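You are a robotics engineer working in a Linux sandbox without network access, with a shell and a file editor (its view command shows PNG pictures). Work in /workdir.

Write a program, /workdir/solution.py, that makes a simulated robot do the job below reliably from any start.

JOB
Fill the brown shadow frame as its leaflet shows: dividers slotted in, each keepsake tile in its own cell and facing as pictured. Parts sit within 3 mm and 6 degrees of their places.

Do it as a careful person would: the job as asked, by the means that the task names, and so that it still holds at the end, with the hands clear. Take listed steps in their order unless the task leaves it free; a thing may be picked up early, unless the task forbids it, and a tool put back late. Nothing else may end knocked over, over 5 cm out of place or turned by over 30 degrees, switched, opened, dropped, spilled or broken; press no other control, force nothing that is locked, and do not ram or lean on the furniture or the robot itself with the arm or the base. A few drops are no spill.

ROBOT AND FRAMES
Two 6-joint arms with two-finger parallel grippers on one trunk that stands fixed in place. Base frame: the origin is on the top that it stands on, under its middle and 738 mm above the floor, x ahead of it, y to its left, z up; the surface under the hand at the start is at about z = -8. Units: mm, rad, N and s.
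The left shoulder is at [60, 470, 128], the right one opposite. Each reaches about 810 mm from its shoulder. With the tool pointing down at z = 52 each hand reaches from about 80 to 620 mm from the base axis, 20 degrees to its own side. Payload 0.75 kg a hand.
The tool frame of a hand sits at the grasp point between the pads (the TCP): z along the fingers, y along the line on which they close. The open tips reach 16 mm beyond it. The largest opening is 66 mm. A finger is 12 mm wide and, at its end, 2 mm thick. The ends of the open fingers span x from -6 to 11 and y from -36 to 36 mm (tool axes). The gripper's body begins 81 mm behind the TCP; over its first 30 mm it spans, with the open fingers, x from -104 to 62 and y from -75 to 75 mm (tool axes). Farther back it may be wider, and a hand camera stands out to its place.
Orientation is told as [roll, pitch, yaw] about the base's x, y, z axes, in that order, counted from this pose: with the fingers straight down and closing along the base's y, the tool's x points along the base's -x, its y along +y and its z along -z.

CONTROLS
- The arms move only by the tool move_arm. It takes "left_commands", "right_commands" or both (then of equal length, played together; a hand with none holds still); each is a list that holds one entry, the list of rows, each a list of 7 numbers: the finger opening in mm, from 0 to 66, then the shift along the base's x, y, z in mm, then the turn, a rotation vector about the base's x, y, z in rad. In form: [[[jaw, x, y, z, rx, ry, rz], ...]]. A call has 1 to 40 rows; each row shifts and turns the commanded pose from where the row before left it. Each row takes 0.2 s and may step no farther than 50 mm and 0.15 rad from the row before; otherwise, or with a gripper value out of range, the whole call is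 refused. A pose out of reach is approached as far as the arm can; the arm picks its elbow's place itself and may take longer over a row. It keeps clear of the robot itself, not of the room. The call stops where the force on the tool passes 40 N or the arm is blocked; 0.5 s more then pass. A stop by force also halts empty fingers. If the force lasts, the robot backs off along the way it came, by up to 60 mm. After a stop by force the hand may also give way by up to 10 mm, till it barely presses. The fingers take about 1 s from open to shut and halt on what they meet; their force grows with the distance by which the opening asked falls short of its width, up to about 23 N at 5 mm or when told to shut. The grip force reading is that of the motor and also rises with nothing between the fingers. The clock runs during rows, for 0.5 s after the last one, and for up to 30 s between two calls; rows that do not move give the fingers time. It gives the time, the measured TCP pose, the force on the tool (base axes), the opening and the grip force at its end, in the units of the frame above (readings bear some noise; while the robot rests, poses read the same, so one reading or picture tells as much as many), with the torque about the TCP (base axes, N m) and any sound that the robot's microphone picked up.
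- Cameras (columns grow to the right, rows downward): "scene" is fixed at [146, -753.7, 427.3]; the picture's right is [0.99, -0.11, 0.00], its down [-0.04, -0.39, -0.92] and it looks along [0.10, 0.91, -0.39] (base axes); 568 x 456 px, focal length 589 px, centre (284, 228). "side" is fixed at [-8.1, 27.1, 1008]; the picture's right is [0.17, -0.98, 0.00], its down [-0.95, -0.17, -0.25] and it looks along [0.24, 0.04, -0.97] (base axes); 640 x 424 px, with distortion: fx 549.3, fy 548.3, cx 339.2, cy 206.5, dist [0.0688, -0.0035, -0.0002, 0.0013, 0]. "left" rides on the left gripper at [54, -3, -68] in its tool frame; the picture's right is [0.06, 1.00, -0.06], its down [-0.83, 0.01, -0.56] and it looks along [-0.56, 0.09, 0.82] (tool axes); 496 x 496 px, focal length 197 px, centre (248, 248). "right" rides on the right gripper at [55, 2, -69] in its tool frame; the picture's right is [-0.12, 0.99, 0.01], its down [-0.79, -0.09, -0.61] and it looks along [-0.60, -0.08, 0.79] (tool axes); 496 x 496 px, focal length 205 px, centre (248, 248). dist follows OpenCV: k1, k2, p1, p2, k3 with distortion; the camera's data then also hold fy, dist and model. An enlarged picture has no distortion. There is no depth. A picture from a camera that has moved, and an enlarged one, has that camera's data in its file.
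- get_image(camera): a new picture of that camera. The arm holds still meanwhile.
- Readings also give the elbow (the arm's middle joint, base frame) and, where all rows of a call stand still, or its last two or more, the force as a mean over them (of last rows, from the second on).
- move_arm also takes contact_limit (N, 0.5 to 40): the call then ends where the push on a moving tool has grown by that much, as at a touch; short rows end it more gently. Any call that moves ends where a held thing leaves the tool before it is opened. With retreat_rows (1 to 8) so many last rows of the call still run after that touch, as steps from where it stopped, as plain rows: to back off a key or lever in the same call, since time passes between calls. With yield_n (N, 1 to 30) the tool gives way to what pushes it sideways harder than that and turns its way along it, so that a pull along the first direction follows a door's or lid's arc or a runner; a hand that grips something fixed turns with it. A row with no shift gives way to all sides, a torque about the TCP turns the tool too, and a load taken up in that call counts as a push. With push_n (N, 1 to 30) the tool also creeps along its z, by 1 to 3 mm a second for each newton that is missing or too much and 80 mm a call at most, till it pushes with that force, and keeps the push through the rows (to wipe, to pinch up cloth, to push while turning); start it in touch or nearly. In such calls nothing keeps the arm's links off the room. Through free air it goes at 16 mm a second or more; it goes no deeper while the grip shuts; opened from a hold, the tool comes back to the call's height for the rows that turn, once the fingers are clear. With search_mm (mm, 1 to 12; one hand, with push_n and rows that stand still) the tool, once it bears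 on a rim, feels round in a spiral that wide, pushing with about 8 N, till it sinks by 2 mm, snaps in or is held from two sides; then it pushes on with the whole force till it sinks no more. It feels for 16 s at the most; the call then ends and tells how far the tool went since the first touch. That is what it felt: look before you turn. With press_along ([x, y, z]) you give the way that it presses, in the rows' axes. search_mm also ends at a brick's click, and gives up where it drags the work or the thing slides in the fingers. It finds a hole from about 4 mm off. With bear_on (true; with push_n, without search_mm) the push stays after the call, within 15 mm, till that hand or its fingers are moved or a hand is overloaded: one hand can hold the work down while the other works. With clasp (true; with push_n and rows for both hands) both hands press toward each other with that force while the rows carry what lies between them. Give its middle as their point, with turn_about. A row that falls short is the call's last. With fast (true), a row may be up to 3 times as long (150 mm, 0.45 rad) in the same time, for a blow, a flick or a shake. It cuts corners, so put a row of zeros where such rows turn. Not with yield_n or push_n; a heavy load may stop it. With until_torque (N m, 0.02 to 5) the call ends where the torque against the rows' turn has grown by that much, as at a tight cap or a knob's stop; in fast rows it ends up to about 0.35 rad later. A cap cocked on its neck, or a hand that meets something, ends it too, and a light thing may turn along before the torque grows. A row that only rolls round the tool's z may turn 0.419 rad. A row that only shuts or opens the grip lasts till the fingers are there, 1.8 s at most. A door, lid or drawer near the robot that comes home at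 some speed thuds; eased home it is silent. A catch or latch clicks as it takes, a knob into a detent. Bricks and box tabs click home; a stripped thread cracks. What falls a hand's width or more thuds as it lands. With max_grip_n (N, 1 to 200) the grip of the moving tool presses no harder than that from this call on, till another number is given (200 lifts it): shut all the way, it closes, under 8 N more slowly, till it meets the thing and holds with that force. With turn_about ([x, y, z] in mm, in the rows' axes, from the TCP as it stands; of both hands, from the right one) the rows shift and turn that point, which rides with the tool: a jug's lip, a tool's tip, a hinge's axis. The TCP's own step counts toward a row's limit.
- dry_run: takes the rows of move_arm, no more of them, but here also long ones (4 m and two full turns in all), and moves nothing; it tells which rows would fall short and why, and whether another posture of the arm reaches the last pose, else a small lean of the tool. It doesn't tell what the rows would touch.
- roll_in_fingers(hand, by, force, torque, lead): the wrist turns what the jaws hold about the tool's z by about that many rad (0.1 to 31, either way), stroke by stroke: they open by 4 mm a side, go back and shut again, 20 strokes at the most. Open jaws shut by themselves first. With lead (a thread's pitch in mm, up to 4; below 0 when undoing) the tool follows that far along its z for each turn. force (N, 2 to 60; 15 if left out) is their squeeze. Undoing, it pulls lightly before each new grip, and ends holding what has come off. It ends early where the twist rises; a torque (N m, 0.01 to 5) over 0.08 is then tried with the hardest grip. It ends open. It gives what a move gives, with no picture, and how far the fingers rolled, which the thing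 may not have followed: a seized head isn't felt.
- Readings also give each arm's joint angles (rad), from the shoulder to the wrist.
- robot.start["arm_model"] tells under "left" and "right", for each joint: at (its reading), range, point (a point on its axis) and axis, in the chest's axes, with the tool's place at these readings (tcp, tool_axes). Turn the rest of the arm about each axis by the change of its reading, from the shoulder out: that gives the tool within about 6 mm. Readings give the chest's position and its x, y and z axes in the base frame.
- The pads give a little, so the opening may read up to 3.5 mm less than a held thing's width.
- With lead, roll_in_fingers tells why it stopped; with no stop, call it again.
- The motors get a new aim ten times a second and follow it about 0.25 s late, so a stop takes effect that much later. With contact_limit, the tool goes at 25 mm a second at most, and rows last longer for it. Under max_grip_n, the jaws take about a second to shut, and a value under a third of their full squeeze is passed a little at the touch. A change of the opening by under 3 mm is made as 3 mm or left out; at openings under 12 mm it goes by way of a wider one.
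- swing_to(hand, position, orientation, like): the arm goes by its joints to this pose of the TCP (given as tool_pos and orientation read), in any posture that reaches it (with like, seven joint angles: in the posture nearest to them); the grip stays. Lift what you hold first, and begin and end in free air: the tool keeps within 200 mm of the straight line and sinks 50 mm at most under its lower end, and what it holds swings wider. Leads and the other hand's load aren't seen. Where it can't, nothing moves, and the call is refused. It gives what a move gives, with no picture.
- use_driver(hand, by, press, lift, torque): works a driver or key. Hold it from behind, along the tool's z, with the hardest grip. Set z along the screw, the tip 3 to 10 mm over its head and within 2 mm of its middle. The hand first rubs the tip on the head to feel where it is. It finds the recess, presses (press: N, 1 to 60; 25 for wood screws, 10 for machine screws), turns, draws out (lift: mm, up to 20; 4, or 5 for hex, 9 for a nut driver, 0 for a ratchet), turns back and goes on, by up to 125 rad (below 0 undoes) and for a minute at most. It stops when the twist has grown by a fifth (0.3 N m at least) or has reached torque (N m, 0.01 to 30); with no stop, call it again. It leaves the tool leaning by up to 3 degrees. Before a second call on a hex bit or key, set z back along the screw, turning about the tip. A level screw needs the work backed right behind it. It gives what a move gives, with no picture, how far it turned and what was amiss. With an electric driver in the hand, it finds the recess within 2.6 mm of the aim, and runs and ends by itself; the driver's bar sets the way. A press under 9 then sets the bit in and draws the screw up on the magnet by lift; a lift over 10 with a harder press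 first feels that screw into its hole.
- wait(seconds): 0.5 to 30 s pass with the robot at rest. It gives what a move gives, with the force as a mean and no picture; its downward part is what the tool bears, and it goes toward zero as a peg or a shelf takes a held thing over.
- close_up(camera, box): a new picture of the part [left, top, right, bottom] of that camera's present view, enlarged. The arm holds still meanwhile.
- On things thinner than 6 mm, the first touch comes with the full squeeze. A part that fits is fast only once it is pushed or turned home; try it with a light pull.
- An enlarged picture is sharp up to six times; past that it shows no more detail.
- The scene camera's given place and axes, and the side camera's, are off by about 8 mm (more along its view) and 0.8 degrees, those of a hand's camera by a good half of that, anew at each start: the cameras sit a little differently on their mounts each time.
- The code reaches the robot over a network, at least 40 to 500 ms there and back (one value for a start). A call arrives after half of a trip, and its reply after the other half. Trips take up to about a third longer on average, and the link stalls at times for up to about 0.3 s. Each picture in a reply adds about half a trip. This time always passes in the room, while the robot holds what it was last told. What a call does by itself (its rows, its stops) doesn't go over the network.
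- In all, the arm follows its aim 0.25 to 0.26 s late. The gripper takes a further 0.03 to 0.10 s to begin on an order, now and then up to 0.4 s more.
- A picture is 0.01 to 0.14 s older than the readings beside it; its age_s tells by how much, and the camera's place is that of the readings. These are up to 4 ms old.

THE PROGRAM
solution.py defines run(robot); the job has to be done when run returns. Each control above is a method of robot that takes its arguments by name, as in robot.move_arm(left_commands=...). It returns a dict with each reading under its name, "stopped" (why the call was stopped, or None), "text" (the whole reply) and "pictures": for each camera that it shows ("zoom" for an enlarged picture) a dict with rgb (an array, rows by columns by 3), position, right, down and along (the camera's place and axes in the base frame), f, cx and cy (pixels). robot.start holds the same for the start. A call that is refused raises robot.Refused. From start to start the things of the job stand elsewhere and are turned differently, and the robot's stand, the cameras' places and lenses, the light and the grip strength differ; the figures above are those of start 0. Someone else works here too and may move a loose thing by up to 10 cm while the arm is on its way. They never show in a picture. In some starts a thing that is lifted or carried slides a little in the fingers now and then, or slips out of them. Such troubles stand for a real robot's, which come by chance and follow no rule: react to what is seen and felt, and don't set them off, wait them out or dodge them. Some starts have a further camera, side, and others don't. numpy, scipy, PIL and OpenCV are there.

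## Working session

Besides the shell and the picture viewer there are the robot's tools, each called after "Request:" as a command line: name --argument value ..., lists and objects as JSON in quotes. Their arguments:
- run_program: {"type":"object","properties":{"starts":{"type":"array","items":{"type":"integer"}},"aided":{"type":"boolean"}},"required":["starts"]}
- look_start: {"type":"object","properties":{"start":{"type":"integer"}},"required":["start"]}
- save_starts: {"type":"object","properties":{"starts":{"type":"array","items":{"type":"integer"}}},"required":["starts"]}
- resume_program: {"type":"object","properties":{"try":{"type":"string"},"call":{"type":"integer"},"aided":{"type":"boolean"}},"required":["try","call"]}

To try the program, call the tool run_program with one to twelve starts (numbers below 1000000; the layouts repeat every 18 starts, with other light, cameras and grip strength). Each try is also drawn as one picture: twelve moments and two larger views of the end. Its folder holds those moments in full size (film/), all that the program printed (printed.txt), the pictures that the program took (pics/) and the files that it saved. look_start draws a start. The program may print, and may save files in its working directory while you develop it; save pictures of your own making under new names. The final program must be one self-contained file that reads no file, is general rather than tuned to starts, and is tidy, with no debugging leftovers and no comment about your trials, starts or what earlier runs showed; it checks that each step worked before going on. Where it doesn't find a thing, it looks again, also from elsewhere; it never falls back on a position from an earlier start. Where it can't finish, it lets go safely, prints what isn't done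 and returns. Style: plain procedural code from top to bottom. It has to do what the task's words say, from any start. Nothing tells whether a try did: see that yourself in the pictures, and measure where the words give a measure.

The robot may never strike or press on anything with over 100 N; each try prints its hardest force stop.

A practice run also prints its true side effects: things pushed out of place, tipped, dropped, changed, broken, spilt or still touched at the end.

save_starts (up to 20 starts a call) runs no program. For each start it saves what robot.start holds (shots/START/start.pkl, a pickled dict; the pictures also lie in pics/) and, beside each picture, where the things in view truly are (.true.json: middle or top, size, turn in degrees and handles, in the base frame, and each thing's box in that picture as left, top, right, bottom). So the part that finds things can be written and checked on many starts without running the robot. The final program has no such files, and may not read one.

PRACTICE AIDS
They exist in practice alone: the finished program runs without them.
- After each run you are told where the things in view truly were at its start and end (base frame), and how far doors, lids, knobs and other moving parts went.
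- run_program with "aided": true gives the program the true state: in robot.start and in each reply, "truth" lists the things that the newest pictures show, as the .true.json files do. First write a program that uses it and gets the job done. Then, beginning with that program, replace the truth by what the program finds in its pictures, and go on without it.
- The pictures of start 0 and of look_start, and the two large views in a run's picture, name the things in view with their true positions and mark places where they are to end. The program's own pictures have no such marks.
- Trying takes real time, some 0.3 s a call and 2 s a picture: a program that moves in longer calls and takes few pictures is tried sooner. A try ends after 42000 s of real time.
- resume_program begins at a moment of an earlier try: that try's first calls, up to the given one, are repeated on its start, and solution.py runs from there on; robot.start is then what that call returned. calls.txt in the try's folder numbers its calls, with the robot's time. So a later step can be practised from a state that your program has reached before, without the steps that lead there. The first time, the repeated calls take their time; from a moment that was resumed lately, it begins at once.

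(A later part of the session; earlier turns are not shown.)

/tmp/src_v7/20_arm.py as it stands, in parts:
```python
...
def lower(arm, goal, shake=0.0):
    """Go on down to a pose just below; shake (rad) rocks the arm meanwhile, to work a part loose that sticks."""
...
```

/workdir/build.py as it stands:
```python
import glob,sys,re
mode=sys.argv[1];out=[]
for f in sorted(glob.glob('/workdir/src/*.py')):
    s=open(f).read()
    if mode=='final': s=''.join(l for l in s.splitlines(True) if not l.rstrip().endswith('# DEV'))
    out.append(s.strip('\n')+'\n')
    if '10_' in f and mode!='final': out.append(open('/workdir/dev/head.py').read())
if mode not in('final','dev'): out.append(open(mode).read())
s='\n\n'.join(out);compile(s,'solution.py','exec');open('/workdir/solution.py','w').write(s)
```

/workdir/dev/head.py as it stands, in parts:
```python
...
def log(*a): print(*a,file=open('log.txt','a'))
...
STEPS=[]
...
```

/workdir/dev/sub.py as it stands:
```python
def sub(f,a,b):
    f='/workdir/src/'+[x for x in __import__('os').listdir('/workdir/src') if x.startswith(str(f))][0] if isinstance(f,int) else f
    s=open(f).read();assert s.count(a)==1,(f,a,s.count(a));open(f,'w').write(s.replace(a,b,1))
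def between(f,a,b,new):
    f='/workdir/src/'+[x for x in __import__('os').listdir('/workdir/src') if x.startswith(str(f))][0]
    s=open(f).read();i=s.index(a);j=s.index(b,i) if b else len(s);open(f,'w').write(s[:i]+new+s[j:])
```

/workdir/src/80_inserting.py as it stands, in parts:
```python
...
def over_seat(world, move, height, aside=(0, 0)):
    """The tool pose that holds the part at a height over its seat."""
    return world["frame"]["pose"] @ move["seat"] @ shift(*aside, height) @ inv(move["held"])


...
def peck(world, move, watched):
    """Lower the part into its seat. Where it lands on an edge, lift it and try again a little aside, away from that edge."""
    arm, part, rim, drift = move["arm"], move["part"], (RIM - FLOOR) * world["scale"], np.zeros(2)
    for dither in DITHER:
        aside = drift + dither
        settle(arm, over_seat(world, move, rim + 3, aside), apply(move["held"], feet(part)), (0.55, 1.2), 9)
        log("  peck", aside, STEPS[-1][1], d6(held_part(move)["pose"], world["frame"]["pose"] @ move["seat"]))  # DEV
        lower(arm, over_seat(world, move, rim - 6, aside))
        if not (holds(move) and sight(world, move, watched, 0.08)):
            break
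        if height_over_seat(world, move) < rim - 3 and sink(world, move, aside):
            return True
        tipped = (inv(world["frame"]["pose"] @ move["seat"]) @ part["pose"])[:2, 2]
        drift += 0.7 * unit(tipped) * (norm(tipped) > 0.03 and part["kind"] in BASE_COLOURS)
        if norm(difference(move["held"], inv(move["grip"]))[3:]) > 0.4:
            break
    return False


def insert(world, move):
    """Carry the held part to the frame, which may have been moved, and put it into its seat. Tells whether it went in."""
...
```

Request:
run_program --starts '[142,125,146,130,134,135,141,132,138,140,127,131]'

```text
start 142: the program ran to its end; ended at 1449 s after 772 calls; force stops 0; side effects: none; picture: runs/059_start142/film.png
truly, at the start (base frame, mm): shadow frame middle [254.0, 66.0, 8.0], turned -78.0 degrees; long divider middle [-5.0, 265.0, 13.0], turned -106.0 degrees; short divider middle [56.0, 254.0, 13.0], turned 73.0 degrees; long divider middle [31.0, 254.0, 13.0], turned -106.0 degrees; short divider middle [92.0, 243.0, 13.0], turned 56.0 degrees; toy truck tile middle [280.0, -265.0, 12.0], turned -28.0 degrees; thread spool tile middle [274.0, -138.0, 14.0], turned 2.0 degrees; heart tile middle [165.0, -274.0, 11.0], turned 147.0 degrees; star tile middle [138.0, -39.0, 11.0], turned 148.0 degrees; photo block tile middle [9.0, -90.0, 11.0], turned 40.0 degrees; frame leaflet middle [407.0, 196.0, 120.0], turned -75.0 degrees; divider stand middle [38.0, 260.0, 3.0], turned -107.0 degrees
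truly, at the end (base frame, mm): shadow frame middle [248.0, 64.0, 8.0], turned -78.0 degrees; long divider middle [268.0, 68.0, 10.0], turned -78.0 degrees; short divider middle [254.0, 38.0, 10.0], turned -168.0 degrees; long divider middle [227.0, 59.0, 10.0], turned -78.0 degrees; short divider middle [242.0, 90.0, 10.0], turned -168.0 degrees; toy truck tile middle [247.0, 64.0, 17.0], turned -77.0 degrees; thread spool tile middle [277.0, 125.0, 19.0], turned -78.0 degrees; heart tile middle [301.0, 21.0, 16.0], turned -78.0 degrees; star tile middle [195.0, 107.0, 16.0], turned -78.0 degrees; photo block tile middle [218.0, 3.0, 16.0], turned -77.0 degrees; title cover middle [343.0, -442.0, 12.0], turned -81.0 degrees; pink album page middle [259.0, -455.0, 13.0], turned -81.0 degrees; frame leaflet middle [407.0, 196.0, 120.0], turned -75.0 degrees; yellow album page middle [428.0, -429.0, 13.0], turned -81.0 degrees; page rest middle [355.0, -520.0, 3.0], turned -81.0 degrees; back cover middle [282.0, -611.0, 29.0], turned -81.0 degrees
Not in the frame: long divider, long divider, short divider.

start 125: the program ran to its end; ended at 1357 s after 686 calls; force stops 0; side effects: none; picture: runs/059_start125/film.png
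truly, at the start (base frame, mm): shadow frame middle [225.0, 49.0, 8.0], turned -99.0 degrees; long divider middle [165.0, 269.0, 13.0], turned -99.0 degrees; short divider middle [252.0, 234.0, 13.0], turned 80.0 degrees; long divider middle [203.0, 270.0, 13.0], turned -99.0 degrees; short divider middle [289.0, 227.0, 13.0], turned 80.0 degrees; toy truck tile middle [131.0, -320.0, 12.0], turned 97.0 degrees; thread spool tile middle [150.0, -199.0, 14.0], turned 136.0 degrees; heart tile middle [91.0, -30.0, 11.0], turned 178.0 degrees; star tile middle [217.0, -279.0, 11.0], turned 6.0 degrees; photo block tile middle [284.0, -106.0, 11.0], turned -63.0 degrees; frame leaflet middle [462.0, 18.0, 122.0], turned -91.0 degrees; divider stand middle [234.0, 237.0, 2.0], turned -100.0 degrees
truly, at the end (base frame, mm): shadow frame middle [220.0, 45.0, 8.0], turned -99.0 degrees; long divider middle [198.0, 48.0, 10.0], turned -99.0 degrees; short divider middle [224.0, 71.0, 10.0], turned 171.0 degrees; long divider middle [241.0, 42.0, 10.0], turned -99.0 degrees; short divider middle [215.0, 18.0, 10.0], turned 171.0 degrees; toy truck tile middle [219.0, 45.0, 17.0], turned -99.0 degrees; thread spool tile middle [270.0, 92.0, 19.0], turned 81.0 degrees; heart tile middle [254.0, -14.0, 16.0], turned -99.0 degrees; star tile middle [186.0, 105.0, 16.0], turned -100.0 degrees; photo block tile middle [169.0, -1.0, 16.0], turned -99.0 degrees; pink album page middle [249.0, -505.0, 14.0], turned -100.0 degrees; title cover middle [344.0, -523.0, 13.0], turned -100.0 degrees; divider stand middle [230.0, 238.0, 2.0], turned -100.0 degrees; yellow album page middle [440.0, -540.0, 14.0], turned -100.0 degrees; page rest middle [331.0, -593.0, 3.0], turned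 -100.0 degrees; back cover middle [223.0, -647.0, 30.0], turned -100.0 degrees
The frame is filled as its leaflet shows.

start 146: the program ran to its end; ended at 1323 s after 674 calls; force stops 0; side effects: none; picture: runs/059_start146/film.png
truly, at the start (base frame, mm): shadow frame middle [329.0, 18.0, 7.0], turned -87.0 degrees; long divider middle [143.0, 287.0, 13.0], turned -85.0 degrees; short divider middle [238.0, 283.0, 13.0], turned 115.0 degrees; long divider middle [203.0, 270.0, 13.0], turned -89.0 degrees; short divider middle [278.0, 288.0, 13.0], turned 97.0 degrees; toy truck tile middle [160.0, 17.0, 12.0], turned -121.0 degrees; thread spool tile middle [221.0, -190.0, 15.0], turned 18.0 degrees; heart tile middle [470.0, -302.0, 11.0], turned 97.0 degrees; star tile middle [359.0, -381.0, 11.0], turned 41.0 degrees; photo block tile middle [434.0, -169.0, 11.0], turned -161.0 degrees; frame leaflet middle [554.0, 118.0, 123.0], turned -76.0 degrees; divider stand middle [218.0, 281.0, 2.0], turned -83.0 degrees; pink album page middle [287.0, -511.0, 14.0], turned -104.0 degrees; title cover middle [375.0, -534.0, 13.0], turned -104.0 degrees
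truly, at the end (base frame, mm): shadow frame middle [329.0, 17.0, 7.0], turned -87.0 degrees; long divider middle [306.0, 16.0, 10.0], turned -87.0 degrees; short divider middle [327.0, 46.0, 10.0], turned -177.0 degrees; long divider middle [352.0, 18.0, 10.0], turned -87.0 degrees; short divider middle [330.0, -12.0, 10.0], turned -177.0 degrees; toy truck tile middle [329.0, 17.0, 17.0], turned -87.0 degrees; thread spool tile middle [370.0, 77.0, 20.0], turned -87.0 degrees; heart tile middle [378.0, -39.0, 16.0], turned -87.0 degrees; star tile middle [279.0, 72.0, 16.0], turned -87.0 degrees; photo block tile middle [286.0, -44.0, 16.0], turned -86.0 degrees; pink album page middle [287.0, -511.0, 14.0], turned -104.0 degrees; divider stand middle [211.0, 282.0, 2.0], turned -83.0 degrees; title cover middle [375.0, -534.0, 13.0], turned -104.0 degrees; yellow album page middle [463.0, -556.0, 14.0], turned -104.0 degrees; page rest middle [356.0, -607.0, 2.0], turned -104.0 degrees; back cover middle [250.0, -657.0, 30.0], turned -104.0 degrees
The frame is filled as its leaflet shows.

start 130: the program ran to its end; ended at 1163 s after 627 calls; force stops 0; side effects: none; picture: runs/059_start130/film.png
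truly, at the start (base frame, mm): shadow frame middle [246.0, 50.0, 14.0], turned 10.0 degrees; long divider middle [121.0, 327.0, 1.0], turned -116.0 degrees; short divider middle [232.0, 268.0, 20.0], turned 62.0 degrees; long divider middle [173.0, 304.0, 20.0], turned -114.0 degrees; short divider middle [269.0, 248.0, 20.0], turned 62.0 degrees; toy truck tile middle [323.0, -209.0, 19.0], turned 23.0 degrees; thread spool tile middle [226.0, -309.0, 22.0], turned 119.0 degrees; heart tile middle [211.0, -207.0, 18.0], turned 151.0 degrees; star tile middle [313.0, -71.0, 18.0], turned -83.0 degrees; photo block tile middle [351.0, -367.0, 18.0], turned 76.0 degrees; frame leaflet middle [534.0, 16.0, 123.0], turned -78.0 degrees; divider stand middle [213.0, 278.0, 8.0], turned -118.0 degrees
truly, at the end (base frame, mm): shadow frame middle [243.0, 50.0, 14.0], turned 10.0 degrees; long divider middle [238.0, 74.0, 17.0], turned -170.0 degrees; short divider middle [212.0, 44.0, 17.0], turned 100.0 degrees; long divider middle [247.0, 26.0, 17.0], turned 10.0 degrees; short divider middle [272.0, 55.0, 17.0], turned 100.0 degrees; toy truck tile middle [242.0, 50.0, 24.0], turned 10.0 degrees; thread spool tile middle [174.0, 86.0, 27.0], turned -170.0 degrees; heart tile middle [293.0, 108.0, 23.0], turned 11.0 degrees; star tile middle [191.0, -9.0, 23.0], turned 10.0 degrees; photo block tile middle [310.0, 13.0, 23.0], turned 10.0 degrees; pink album page middle [277.0, -488.0, 19.0], turned -94.0 degrees; divider stand middle [212.0, 279.0, 8.0], turned -118.0 degrees; title cover middle [373.0, -494.0, 18.0], turned -94.0 degrees; yellow album page middle [470.0, -499.0, 19.0], turned -94.0 degrees; page rest middle [369.0, -564.0, 8.0], turned -94.0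 degrees; back cover middle [268.0, -629.0, 35.0], turned -94.0 degrees
The frame is filled as its leaflet shows.

start 134: the program ran to its end; ended at 1318 s after 721 calls; force stops 0; side effects: none; picture: runs/059_start134/film.png
truly, at the start (base frame, mm): shadow frame middle [192.0, -27.0, 8.0], turned 173.0 degrees; long divider middle [274.0, 214.0, 13.0], turned -79.0 degrees; short divider middle [334.0, 229.0, 13.0], turned 109.0 degrees; long divider middle [313.0, 220.0, 13.0], turned -79.0 degrees; short divider middle [396.0, 243.0, 13.0], turned 107.0 degrees; toy truck tile middle [350.0, -161.0, 12.0], turned 120.0 degrees; thread spool tile middle [384.0, -390.0, 15.0], turned -48.0 degrees; heart tile middle [57.0, -152.0, 11.0], turned 45.0 degrees; star tile middle [174.0, -291.0, 11.0], turned -94.0 degrees; photo block tile middle [304.0, -255.0, 11.0], turned 109.0 degrees; divider stand middle [338.0, 226.0, 2.0], turned -73.0 degrees; frame leaflet middle [570.0, 74.0, 116.0], turned -82.0 degrees; pink album page middle [316.0, -533.0, 14.0], turned -124.0 degrees
truly, at the end (base frame, mm): shadow frame middle [188.0, -23.0, 8.0], turned 173.0 degrees; long divider middle [190.0, -1.0, 10.0], turned -7.0 degrees; short divider middle [216.0, -27.0, 10.0], turned 83.0 degrees; long divider middle [185.0, -45.0, 10.0], turned -7.0 degrees; short divider middle [159.0, -20.0, 10.0], turned 83.0 degrees; toy truck tile middle [188.0, -23.0, 17.0], turned 173.0 degrees; thread spool tile middle [240.0, -75.0, 20.0], turned -7.0 degrees; heart tile middle [125.0, -61.0, 16.0], turned 173.0 degrees; star tile middle [249.0, 14.0, 16.0], turned 173.0 degrees; photo block tile middle [136.0, 28.0, 16.0], turned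 173.0 degrees; pink album page middle [316.0, -533.0, 14.0], turned -124.0 degrees; divider stand middle [334.0, 226.0, 2.0], turned -73.0 degrees; title cover middle [387.0, -581.0, 12.0], turned -124.0 degrees; back cover middle [234.0, -653.0, 30.0], turned -124.0 degrees; page rest middle [346.0, -641.0, 2.0], turned -124.0 degrees; yellow album page middle [458.0, -630.0, 14.0], turned -124.0 degrees
The star tile has slipped out of the fingers.
The frame is filled as its leaflet shows.

start 135: the program ran to its end; ended at 970 s after 552 calls; force stops 0; side effects: none; picture: runs/059_start135/film.png
truly, at the start (base frame, mm): shadow frame middle [217.0, 81.0, 11.0], turned -86.0 degrees; long divider middle [172.0, 261.0, 16.0], turned -76.0 degrees; short divider middle [244.0, 279.0, 16.0], turned 104.0 degrees; long divider middle [192.0, 265.0, 16.0], turned -77.0 degrees; short divider middle [280.0, 288.0, 16.0], turned 104.0 degrees; toy truck tile middle [369.0, -119.0, 15.0], turned 70.0 degrees; thread spool tile middle [100.0, -49.0, 18.0], turned 0.0 degrees; heart tile middle [388.0, -245.0, 14.0], turned -5.0 degrees; star tile middle [256.0, -189.0, 14.0], turned 161.0 degrees; photo block tile middle [318.0, -397.0, 14.0], turned 6.0 degrees; frame leaflet middle [520.0, 153.0, 124.0], turned -90.0 degrees; divider stand middle [226.0, 274.0, 6.0], turned -76.0 degrees
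truly, at the end (base frame, mm): shadow frame middle [216.0, 80.0, 11.0], turned -86.0 degrees; long divider middle [237.0, 82.0, 13.0], turned -86.0 degrees; short divider middle [213.0, 107.0, 13.0], turned -176.0 degrees; long divider middle [195.0, 79.0, 13.0], turned -85.0 degrees; short divider middle [218.0, 54.0, 13.0], turned -176.0 degrees; toy truck tile middle [216.0, 81.0, 20.0], turned -86.0 degrees; thread spool tile middle [254.0, 137.0, 22.0], turned -85.0 degrees; heart tile middle [261.0, 30.0, 19.0], turned -85.0 degrees; star tile middle [170.0, 130.0, 19.0], turned -85.0 degrees; photo block tile middle [178.0, 24.0, 19.0], turned -86.0 degrees; divider stand middle [224.0, 274.0, 6.0], turned -76.0 degrees; title cover middle [358.0, -554.0, 15.0], turned -80.0 degrees; pink album page middle [262.0, -572.0, 16.0], turned -80.0 degrees; yellow album page middle [453.0, -537.0, 16.0], turned -80.0 degrees; frame leaflet middle [520.0, 153.0, 124.0], turned -90.0 degrees; page rest middle [371.0, -625.0, 6.0], turned -80.0 degrees
The frame is filled as its leaflet shows.

start 141: the program ran to its end; ended at 4650 s after 1853 calls; force stops 4, the hardest at 51 N; side effects: none; picture: runs/059_start141/film.png
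truly, at the start (base frame, mm): shadow frame middle [214.0, 82.0, 5.0], turned -174.0 degrees; long divider middle [163.0, 283.0, 11.0], turned -52.0 degrees; short divider middle [215.0, 324.0, 11.0], turned 126.0 degrees; long divider middle [195.0, 307.0, 11.0], turned -52.0 degrees; short divider middle [254.0, 360.0, 11.0], turned 144.0 degrees; toy truck tile middle [205.0, -72.0, 10.0], turned -20.0 degrees; thread spool tile middle [289.0, -132.0, 12.0], turned 3.0 degrees; heart tile middle [53.0, -170.0, 9.0], turned -102.0 degrees; star tile middle [361.0, -49.0, 9.0], turned 144.0 degrees; photo block tile middle [375.0, -163.0, 9.0], turned 0.0 degrees; frame leaflet middle [498.0, 127.0, 124.0], turned -73.0 degrees; divider stand middle [208.0, 323.0, 0.0], turned -52.0 degrees; yellow album page middle [400.0, -402.0, 11.0], turned -49.0 degrees
truly, at the end (base frame, mm): shadow frame middle [115.0, -119.0, 25.0], turned -165.0 degrees; long divider middle [120.0, -138.0, 33.0], turned 15.0 degrees; short divider middle [154.0, -11.0, 13.0], turned 45.0 degrees; long divider middle [110.0, -97.0, 21.0], turned 15.0 degrees; short divider middle [118.0, -87.0, 32.0], turned -101.0 degrees; toy truck tile middle [201.0, -166.0, 10.0], turned -8.0 degrees; thread spool tile middle [289.0, -132.0, 12.0], turned 3.0 degrees; heart tile middle [60.0, -196.0, 9.0], turned -103.0 degrees; star tile middle [361.0, -49.0, 9.0], turned 144.0 degrees; photo block tile middle [375.0, -163.0, 9.0], turned 0.0 degrees; title cover middle [325.0, -467.0, 10.0], turned -49.0 degrees; yellow album page middle [400.0, -402.0, 11.0], turned -49.0 degrees; divider stand middle [207.0, 327.0, 0.0], turned -53.0 degrees; pink album page middle [250.0, -531.0, 11.0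], turned -49.0 degrees; page rest middle [372.0, -521.0, 0.0], turned -49.0 degrees; teal album page middle [419.0, -576.0, 11.0], turned -49.0 degrees
Not in the frame: long divider, long divider, short divider, short divider, spool tile, heart tile, truck tile, star tile, photo tile.

start 132: the program ran to its end; ended at 1187 s after 620 calls; force stops 0; side effects: none; picture: runs/059_start132/film.png
truly, at the start (base frame, mm): shadow frame middle [188.0, 58.0, 4.0], turned 124.0 degrees; long divider middle [6.0, 254.0, -7.0], turned -66.0 degrees; short divider middle [113.0, 284.0, 9.0], turned 93.0 degrees; long divider middle [59.0, 286.0, 9.0], turned -70.0 degrees; short divider middle [149.0, 295.0, 9.0], turned 107.0 degrees; toy truck tile middle [258.0, -308.0, 8.0], turned -27.0 degrees; thread spool tile middle [227.0, -89.0, 10.0], turned -53.0 degrees; heart tile middle [116.0, -88.0, 7.0], turned 169.0 degrees; star tile middle [58.0, -337.0, 7.0], turned -91.0 degrees; photo block tile middle [257.0, -220.0, 7.0], turned -180.0 degrees; frame leaflet middle [461.0, 68.0, 119.0], turned -66.0 degrees; divider stand middle [95.0, 279.0, -1.0], turned -73.0 degrees
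truly, at the end (base frame, mm): shadow frame middle [184.0, 55.0, 4.0], turned 125.0 degrees; long divider middle [166.0, 43.0, 6.0], turned 125.0 degrees; short divider middle [198.0, 33.0, 6.0], turned 35.0 degrees; long divider middle [200.0, 67.0, 6.0], turned -55.0 degrees; short divider middle [168.0, 77.0, 6.0], turned 35.0 degrees; toy truck tile middle [183.0, 55.0, 12.0], turned 125.0 degrees; thread spool tile middle [180.0, -13.0, 15.0], turned -55.0 degrees; heart tile middle [119.0, 74.0, 12.0], turned 125.0 degrees; star tile middle [248.0, 35.0, 12.0], turned 125.0 degrees; photo block tile middle [187.0, 121.0, 12.0], turned 124.0 degrees; pink album page middle [291.0, -515.0, 10.0], turned -81.0 degrees; title cover middle [385.0, -501.0, 9.0], turned -81.0 degrees; yellow album page middle [480.0, -486.0, 10.0], turned -81.0 degrees; divider stand middle [94.0, 279.0, -1.0], turned -73.0 degrees; page rest middle [396.0, -574.0, -1.0], turned -81.0 degrees; back cover middle [313.0, -661.0, 26.0], turned -81.0 degrees
The truck tile has slipped out of the fingers.
The frame is filled as its leaflet shows.

start 138: the program ran to its end; ended at 1236 s after 650 calls; force stops 0; side effects: none; picture: runs/059_start138/film.png
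truly, at the start (base frame, mm): shadow frame middle [334.0, 45.0, 6.0], turned -80.0 degrees; long divider middle [111.0, 236.0, 11.0], turned -86.0 degrees; short divider middle [183.0, 237.0, 11.0], turned -94.0 degrees; long divider middle [144.0, 237.0, 11.0], turned -80.0 degrees; short divider middle [221.0, 243.0, 11.0], turned 100.0 degrees; toy truck tile middle [408.0, -264.0, 10.0], turned 118.0 degrees; thread spool tile middle [171.0, -303.0, 13.0], turned 135.0 degrees; heart tile middle [309.0, -116.0, 9.0], turned 53.0 degrees; star tile middle [317.0, -333.0, 9.0], turned 106.0 degrees; photo block tile middle [107.0, 57.0, 9.0], turned -82.0 degrees; frame leaflet middle [535.0, 55.0, 118.0], turned -78.0 degrees; divider stand middle [164.0, 233.0, 0.0], turned -80.0 degrees
truly, at the end (base frame, mm): shadow frame middle [331.0, 43.0, 6.0], turned -80.0 degrees; long divider middle [352.0, 46.0, 8.0], turned -80.0 degrees; short divider middle [325.0, 70.0, 8.0], turned 10.0 degrees; long divider middle [309.0, 39.0, 8.0], turned -80.0 degrees; short divider middle [335.0, 15.0, 8.0], turned -170.0 degrees; toy truck tile middle [331.0, 43.0, 15.0], turned -80.0 degrees; thread spool tile middle [365.0, 105.0, 17.0], turned 99.0 degrees; heart tile middle [382.0, -5.0, 14.0], turned -81.0 degrees; star tile middle [277.0, 90.0, 14.0], turned -81.0 degrees; photo block tile middle [297.0, -19.0, 14.0], turned -80.0 degrees; pink album page middle [352.0, -524.0, 12.0], turned -115.0 degrees; divider stand middle [162.0, 234.0, 0.0], turned -79.0 degrees; title cover middle [431.0, -562.0, 11.0], turned -115.0 degrees; back cover middle [292.0, -649.0, 28.0], turned -115.0 degrees; page rest middle [402.0, -625.0, 1.0], turned -115.0 degrees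; yellow album page middle [511.0, -600.0, 12.0], turned -115.0 degrees
The short divider has slipped out of the fingers.
The frame is filled as its leaflet shows.

start 140: the program ran to its end; ended at 1319 s after 674 calls; force stops 0; side effects: none; picture: runs/059_start140/film.png
truly, at the start (base frame, mm): shadow frame middle [173.0, 32.0, 13.0], turned -5.0 degrees; long divider middle [109.0, 289.0, 19.0], turned -101.0 degrees; short divider middle [151.0, 244.0, 19.0], turned 72.0 degrees; long divider middle [136.0, 262.0, 19.0], turned -106.0 degrees; short divider middle [192.0, 230.0, 19.0], turned 72.0 degrees; toy truck tile middle [264.0, -168.0, 18.0], turned -178.0 degrees; thread spool tile middle [378.0, 92.0, 21.0], turned 80.0 degrees; heart tile middle [111.0, -173.0, 17.0], turned 166.0 degrees; star tile middle [263.0, -355.0, 17.0], turned -13.0 degrees; photo block tile middle [394.0, -148.0, 17.0], turned -80.0 degrees; pink album page middle [349.0, -491.0, 17.0], turned -93.0 degrees; title cover middle [440.0, -496.0, 16.0], turned -93.0 degrees; page rest middle [436.0, -572.0, 7.0], turned -93.0 degrees; yellow album page middle [530.0, -500.0, 17.0], turned -93.0 degrees; frame leaflet middle [545.0, 116.0, 128.0], turned -96.0 degrees; back cover middle [342.0, -643.0, 33.0], turned -93.0 degrees
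truly, at the end (base frame, mm): shadow frame middle [168.0, 33.0, 13.0], turned -4.0 degrees; long divider middle [170.0, 57.0, 16.0], turned -4.0 degrees; short divider middle [137.0, 35.0, 16.0], turned 86.0 degrees; long divider middle [167.0, 9.0, 16.0], turned -4.0 degrees; short divider middle [199.0, 31.0, 16.0], turned 86.0 degrees; toy truck tile middle [169.0, 33.0, 23.0], turned -4.0 degrees; thread spool tile middle [110.0, 86.0, 26.0], turned -4.0 degrees; heart tile middle [233.0, 77.0, 22.0], turned -6.0 degrees; star tile middle [103.0, -10.0, 22.0], turned -4.0 degrees; photo block tile middle [226.0, -20.0, 22.0], turned -4.0 degrees; pink album page middle [349.0, -491.0, 17.0], turned -93.0 degrees; title cover middle [440.0, -496.0, 16.0], turned -93.0 degrees; divider stand middle [127.0, 251.0, 7.0], turned -108.0 degrees; page rest middle [436.0, -572.0, 7.0], turned -93.0 degrees; yellow album page middle [530.0, -500.0, 17.0], turned -93.0 degrees; back cover middle [342.0, -643.0, 33.0], turned -93.0 degrees
The truck tile has slipped out of the fingers.
The frame is filled as its leaflet shows.

start 127: the program ran to its end; ended at 1098 s after 577 calls; force stops 0; side effects: none; picture: runs/059_start127/film.png
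truly, at the start (base frame, mm): shadow frame middle [194.0, 36.0, 14.0], turned 14.0 degrees; long divider middle [177.0, 243.0, 19.0], turned -57.0 degrees; short divider middle [250.0, 290.0, 20.0], turned 123.0 degrees; long divider middle [213.0, 266.0, 19.0], turned -57.0 degrees; short divider middle [286.0, 313.0, 20.0], turned 136.0 degrees; toy truck tile middle [322.0, -186.0, 18.0], turned 9.0 degrees; thread spool tile middle [354.0, -294.0, 21.0], turned 73.0 degrees; heart tile middle [247.0, -330.0, 17.0], turned -117.0 degrees; star tile middle [411.0, -23.0, 17.0], turned -47.0 degrees; photo block tile middle [504.0, -176.0, 17.0], turned -15.0 degrees; frame leaflet middle [547.0, 76.0, 123.0], turned -77.0 degrees; divider stand middle [231.0, 278.0, 8.0], turned -57.0 degrees
truly, at the end (base frame, mm): shadow frame middle [193.0, 35.0, 14.0], turned 14.0 degrees; long divider middle [198.0, 11.0, 16.0], turned 14.0 degrees; short divider middle [162.0, 27.0, 16.0], turned 105.0 degrees; long divider middle [186.0, 58.0, 16.0], turned 14.0 degrees; short divider middle [222.0, 42.0, 16.0], turned 104.0 degrees; toy truck tile middle [192.0, 34.0, 24.0], turned 14.0 degrees; thread spool tile middle [120.0, 67.0, 27.0], turned -166.0 degrees; heart tile middle [240.0, 97.0, 23.0], turned 15.0 degrees; star tile middle [144.0, -27.0, 23.0], turned 14.0 degrees; photo block tile middle [263.0, 3.0, 23.0], turned 15.0 degrees; divider stand middle [230.0, 278.0, 8.0], turned -57.0 degrees; pink album page middle [375.0, -518.0, 18.0], turned -94.0 degrees; title cover middle [472.0, -525.0, 16.0], turned -94.0 degrees; page rest middle [466.0, -604.0, 7.0], turned -94.0 degrees; back cover middle [365.0, -676.0, 34.0], turned -94.0 degrees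; yellow album page middle [568.0, -531.0, 18.0], turned -94.0 degrees
The frame is filled as its leaflet shows.

start 131: the program ran to its end; ended at 1254 s after 684 calls; force stops 0; side effects: none; picture: runs/059_start131/film.png
truly, at the start (base frame, mm): shadow frame middle [170.0, 111.0, 10.0], turned -105.0 degrees; long divider middle [267.0, 342.0, 16.0], turned -86.0 degrees; short divider middle [352.0, 327.0, 16.0], turned 88.0 degrees; long divider middle [313.0, 328.0, 16.0], turned -92.0 degrees; short divider middle [391.0, 325.0, 16.0], turned 88.0 degrees; toy truck tile middle [163.0, -121.0, 15.0], turned -90.0 degrees; thread spool tile middle [336.0, -352.0, 17.0], turned -114.0 degrees; heart tile middle [412.0, -250.0, 14.0], turned -101.0 degrees; star tile middle [257.0, -138.0, 14.0], turned -178.0 degrees; photo block tile middle [36.0, -180.0, 14.0], turned -141.0 degrees; frame leaflet middle [494.0, 29.0, 122.0], turned -94.0 degrees; divider stand middle [332.0, 328.0, 5.0], turned -92.0 degrees
truly, at the end (base frame, mm): shadow frame middle [164.0, 110.0, 10.0], turned -105.0 degrees; long divider middle [185.0, 104.0, 13.0], turned -105.0 degrees; short divider middle [171.0, 137.0, 13.0], turned 165.0 degrees; long divider middle [143.0, 116.0, 13.0], turned -105.0 degrees; short divider middle [157.0, 83.0, 13.0], turned 165.0 degrees; toy truck tile middle [164.0, 111.0, 20.0], turned -106.0 degrees; thread spool tile middle [221.0, 152.0, 22.0], turned -105.0 degrees; heart tile middle [192.0, 44.0, 19.0], turned -105.0 degrees; star tile middle [136.0, 176.0, 19.0], turned -105.0 degrees; photo block tile middle [106.0, 68.0, 19.0], turned -105.0 degrees; divider stand middle [321.0, 327.0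, 5.0], turned -94.0 degrees; title cover middle [327.0, -487.0, 14.0], turned -93.0 degrees; pink album page middle [227.0, -482.0, 15.0], turned -93.0 degrees; yellow album page middle [426.0, -491.0, 15.0], turned -93.0 degrees; page rest middle [323.0, -564.0, 5.0], turned -93.0 degrees; back cover middle [221.0, -638.0, 31.0], turned -93.0 degrees
The truck tile has slipped out of the fingers.
The frame is filled as its leaflet shows.
```

```bash
cd /workdir && cat > dev/g2.py <<'E'
import sys,glob,cv2,numpy as np
run,size,cols=sys.argv[1],int(sys.argv[2]),int(sys.argv[3]);N=[n for a in sys.argv[4:] for n in (range(int(a.split('-')[0]),int(a.split('-')[-1])+1))]
F=sorted([f for f in glob.glob(f'runs/{run}/pics/*.png') if '/000_' not in f],key=lambda f:int(f.split('/')[-1].split('_')[0]))
T=[]
for n in N:
    if n>len(F): break
    t=cv2.resize(cv2.imread(F[n-1]),(size,size),interpolation=cv2.INTER_AREA);cv2.putText(t,str(n),(2,size-4),0,.45,(0,255,255),1);T.append(t)
T+=[T[0]*0]*(-len(T)%cols);print(len(F))
cv2.imwrite('v/m.png',np.vstack([np.hstack(T[i:i+cols]) for i in range(0,len(T),cols)]))
E
python3 dev/g2.py 059_start141 150 10 28-107
```

```text
469
```

View /workdir/v/m.png

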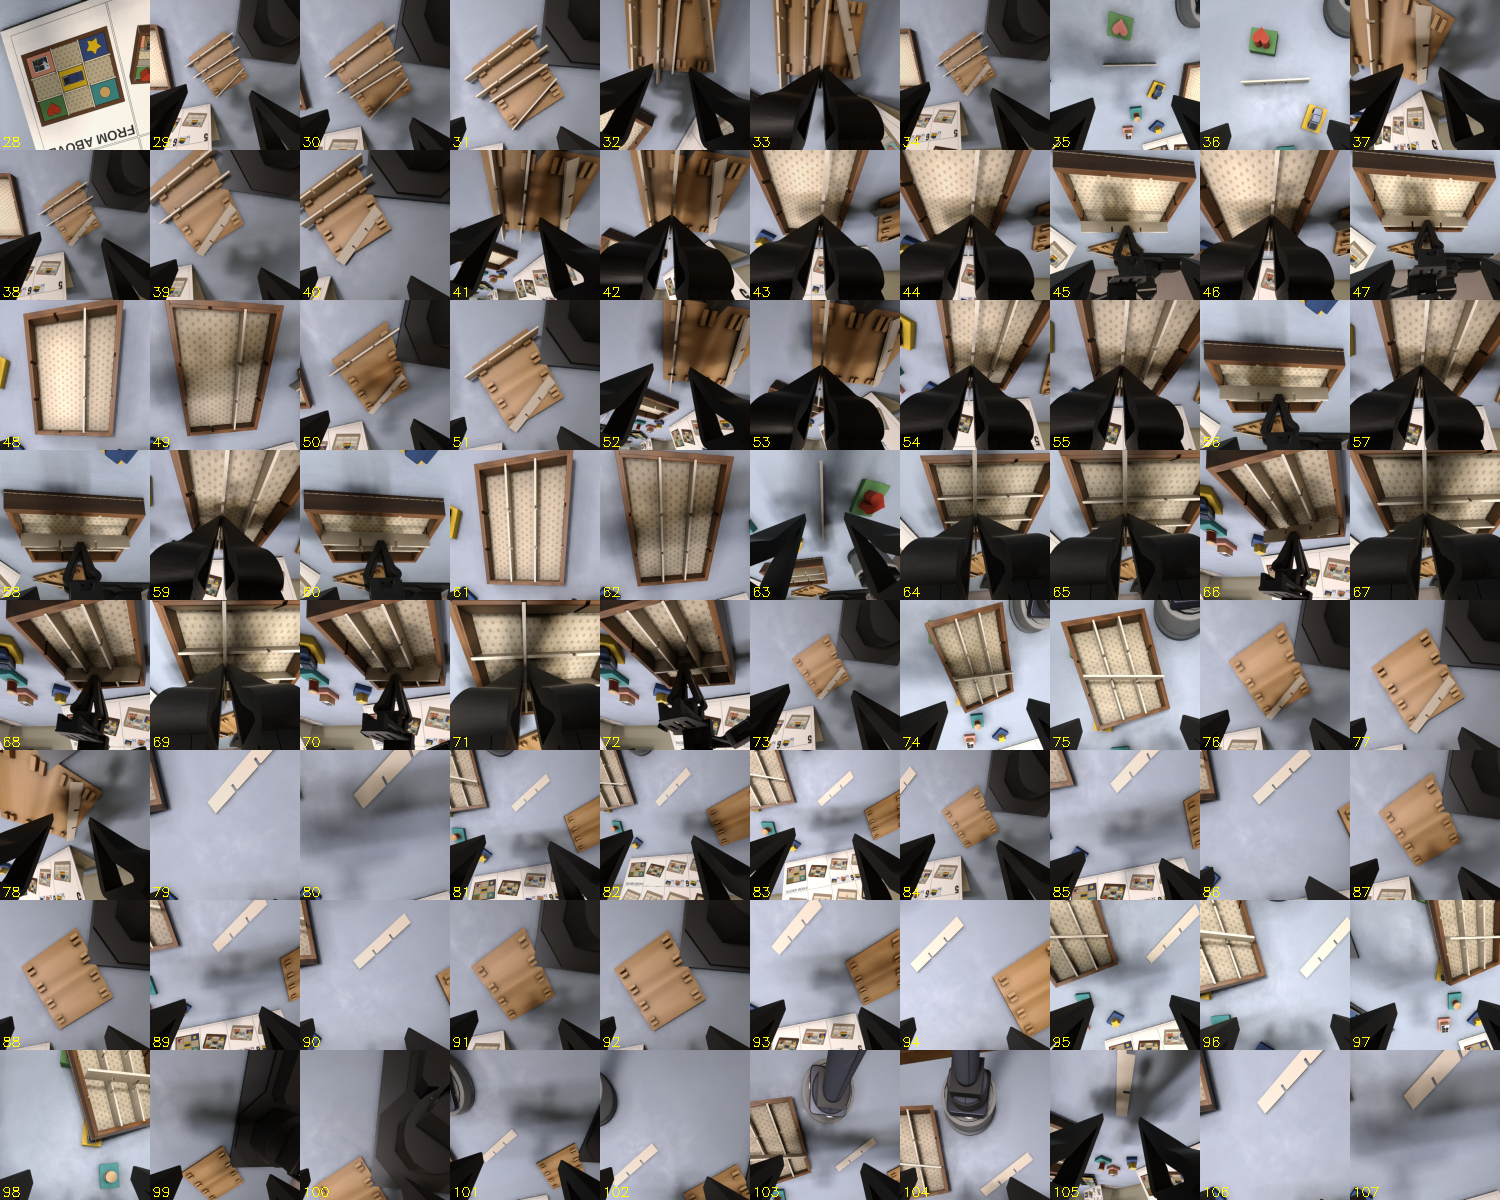

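```bash
cd /workdir && python3 dev/g2.py 059_start141 440 3 67 69 71 68 70 72; python3 - <<'E'
L=open('/workdir/runs/059_start141/calls.txt').read().split('\n');c=[i for i,l in enumerate(L) if l.endswith('close_up')]
print(' | '.join(l.replace(' s ',' ').replace('move_arm','m') for l in L[c[63]:c[72]+1]))
E
```

```text
469
296 545.9 close_up | 297 546.9 dry_run | 298 551.5 m | 299 553.4 m | 300 556.3 m | 301 559.2 m | 302 562.0 m | 303 562.2 close_up | 304 562.5 close_up | 305 564.3 dry_run | 306 567.1 m | 307 570.0 m | 308 572.8 m | 309 575.7 m | 310 578.5 m | 311 581.4 m | 312 584.3 m | 313 587.2 m | 314 590.0 m | 315 591.9 m | 316 592.1 close_up | 317 592.3 close_up | 318 594.3 dry_run | 319 597.2 m | 320 600.1 m | 321 602.9 m | 322 605.8 m | 323 608.7 m | 324 611.6 m | 325 614.5 m | 326 617.4 m | 327 620.2 m | 328 622.4 m | 329 622.5 close_up | 330 622.7 close_up | 331 624.5 dry_run | 332 627.4 m | 333 630.3 m | 334 633.2 m | 335 636.0 m | 336 638.9 m | 337 641.9 m | 338 644.8 m | 339 647.6 m | 340 650.7 m | 341 653.8 m | 342 653.9 close_up | 343 654.2 close_up | 344 654.9 dry_run | 345 659.8 m | 346 660.0 dry_run | 347 662.0 m | 348 662.2 dry_run | 349 665.0 m | 350 665.2 dry_run | 351 667.0 m | 352 669.0 m | 353 669.2 dry_run | 354 676.1 m | 355 676.2 dry_run | 356 678.1 m | 357 681.0 m | 358 683.9 m | 359 686.8 m | 360 689.7 m | 361 692.1 m | 362 693.1 m | 363 695.4 m | 364 697.3 m | 365 697.5 dry_run | 366 701.7 m | 367 701.9 dry_run | 368 704.2 m | 369 704.4 close_up
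```

View /workdir/v/m.png

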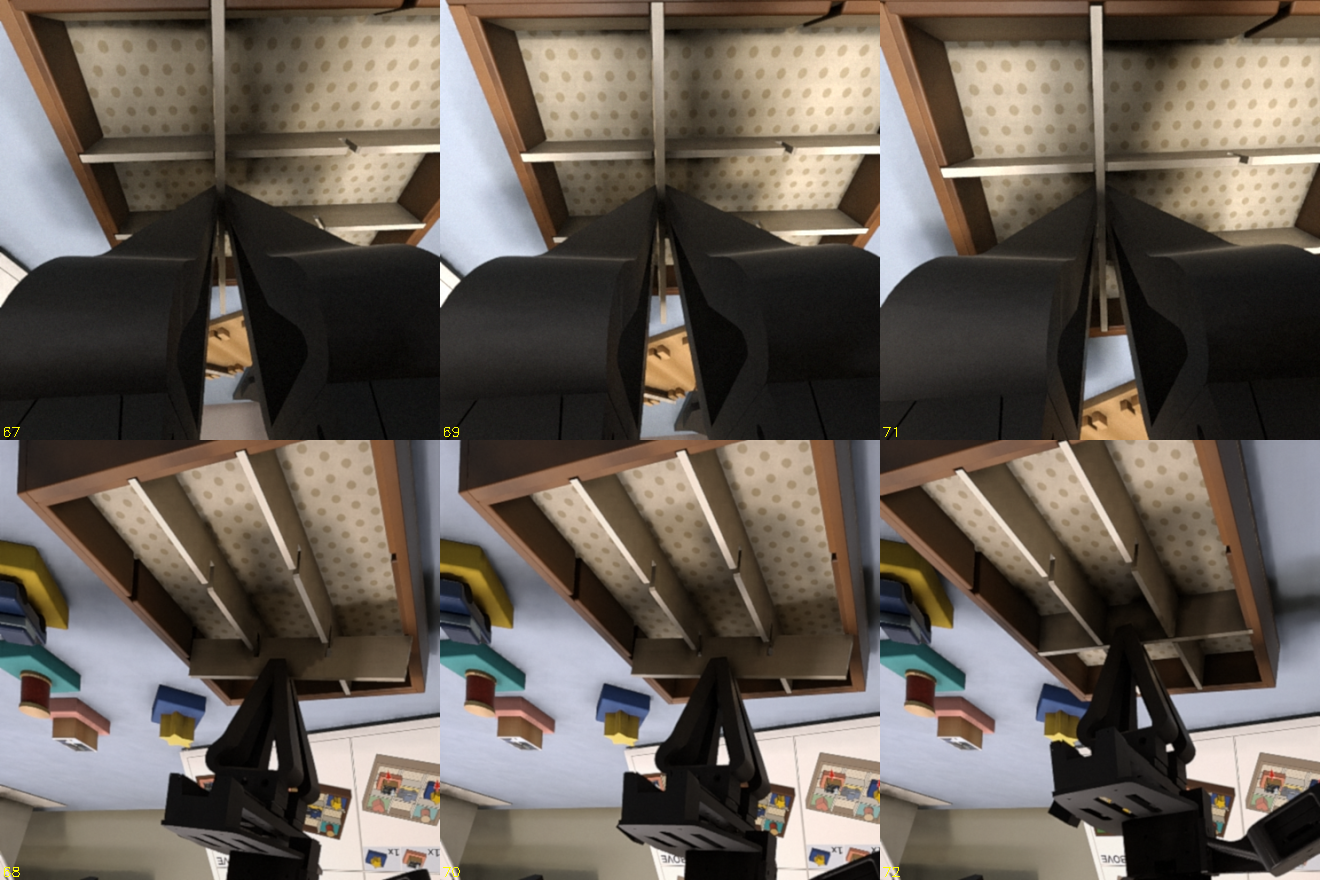

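```bash
cd /workdir && python3 - <<'E'
import sys;sys.path.insert(0,'dev')
from sub import *
sub(80,'''        lower(arm, over_seat(world, move, rim - 6, aside))
''','''        if STEPS[-1][1] > 5: [log("      settle", s[1], 1e3 * s[2], s[4]) for s in STEPS[-STEPS[-1][1] - 1:]]  # DEV
        lower(arm, over_seat(world, move, rim - 6, aside))
''')
E
python3 build.py dev
```

```text
(no output)
```

Request:
run_program --starts '[141,142]'

```text
start 141: the program ran to its end; ended at 1398 s after 711 calls; force stops 0; side effects: none; picture: runs/060_start141/film.png
truly, at the start (base frame, mm): shadow frame middle [214.0, 82.0, 5.0], turned -174.0 degrees; long divider middle [163.0, 283.0, 11.0], turned -52.0 degrees; short divider middle [215.0, 324.0, 11.0], turned 126.0 degrees; long divider middle [195.0, 307.0, 11.0], turned -52.0 degrees; short divider middle [254.0, 360.0, 11.0], turned 144.0 degrees; toy truck tile middle [205.0, -72.0, 10.0], turned -20.0 degrees; thread spool tile middle [289.0, -132.0, 12.0], turned 3.0 degrees; heart tile middle [53.0, -170.0, 9.0], turned -102.0 degrees; star tile middle [361.0, -49.0, 9.0], turned 144.0 degrees; photo block tile middle [375.0, -163.0, 9.0], turned 0.0 degrees; frame leaflet middle [498.0, 127.0, 124.0], turned -73.0 degrees; divider stand middle [208.0, 323.0, 0.0], turned -52.0 degrees; yellow album page middle [400.0, -402.0, 11.0], turned -49.0 degrees
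truly, at the end (base frame, mm): shadow frame middle [209.0, 81.0, 5.0], turned -174.0 degrees; long divider middle [211.0, 59.0, 8.0], turned 6.0 degrees; short divider middle [236.0, 84.0, 8.0], turned 96.0 degrees; long divider middle [206.0, 104.0, 8.0], turned 6.0 degrees; short divider middle [180.0, 79.0, 8.0], turned -84.0 degrees; toy truck tile middle [208.0, 80.0, 15.0], turned -174.0 degrees; thread spool tile middle [269.0, 43.0, 17.0], turned 6.0 degrees; heart tile middle [156.0, 31.0, 14.0], turned -174.0 degrees; star tile middle [260.0, 132.0, 14.0], turned -174.0 degrees; photo block tile middle [148.0, 120.0, 14.0], turned -175.0 degrees; title cover middle [325.0, -467.0, 10.0], turned -49.0 degrees; yellow album page middle [400.0, -402.0, 11.0], turned -49.0 degrees; divider stand middle [205.0, 323.0, 0.0], turned -53.0 degrees; pink album page middle [250.0, -531.0, 11.0], turned -49.0 degrees; page rest middle [372.0, -521.0, 0.0], turned -49.0 degrees; teal album page middle [419.0, -576.0, 11.0], turned -49.0 degrees
The frame is filled as its leaflet shows.
r shLvr shLr loL.? loL..~? shR.? shLvr shR.? heR.? spR.? trL.~~? phRv phL.? stL.?????????? pics 139 cpu 187

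start 142: the program ran to its end; ended at 1294 s after 684 calls; force stops 0; side effects: none; picture: runs/060_start142/film.png
truly, at the start (base frame, mm): shadow frame middle [254.0, 66.0, 8.0], turned -78.0 degrees; long divider middle [-5.0, 265.0, 13.0], turned -106.0 degrees; short divider middle [56.0, 254.0, 13.0], turned 73.0 degrees; long divider middle [31.0, 254.0, 13.0], turned -106.0 degrees; short divider middle [92.0, 243.0, 13.0], turned 56.0 degrees; toy truck tile middle [280.0, -265.0, 12.0], turned -28.0 degrees; thread spool tile middle [274.0, -138.0, 14.0], turned 2.0 degrees; heart tile middle [165.0, -274.0, 11.0], turned 147.0 degrees; star tile middle [138.0, -39.0, 11.0], turned 148.0 degrees; photo block tile middle [9.0, -90.0, 11.0], turned 40.0 degrees; frame leaflet middle [407.0, 196.0, 120.0], turned -75.0 degrees; divider stand middle [38.0, 260.0, 3.0], turned -107.0 degrees
truly, at the end (base frame, mm): shadow frame middle [249.0, 64.0, 8.0], turned -78.0 degrees; long divider middle [269.0, 69.0, 10.0], turned -78.0 degrees; short divider middle [254.0, 38.0, 10.0], turned -168.0 degrees; long divider middle [228.0, 60.0, 10.0], turned -78.0 degrees; short divider middle [243.0, 90.0, 10.0], turned -168.0 degrees; toy truck tile middle [248.0, 64.0, 17.0], turned -78.0 degrees; thread spool tile middle [279.0, 124.0, 19.0], turned -78.0 degrees; heart tile middle [301.0, 21.0, 16.0], turned -78.0 degrees; star tile middle [196.0, 107.0, 16.0], turned -78.0 degrees; photo block tile middle [219.0, 4.0, 16.0], turned -78.0 degrees; title cover middle [343.0, -442.0, 12.0], turned -81.0 degrees; pink album page middle [259.0, -455.0, 13.0], turned -81.0 degrees; frame leaflet middle [407.0, 196.0, 120.0],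 turned -75.0 degrees; yellow album page middle [428.0, -429.0, 13.0], turned -81.0 degrees; page rest middle [355.0, -520.0, 3.0], turned -81.0 degrees; back cover middle [282.0, -611.0, 29.0], turned -81.0 degrees
The frame is filled as its leaflet shows.
r loL....? loL.? shL.? shL..? heR..? spRv spL..? trR..~? phRv phR.? stL.?????????? pics 126 cpu 123
```

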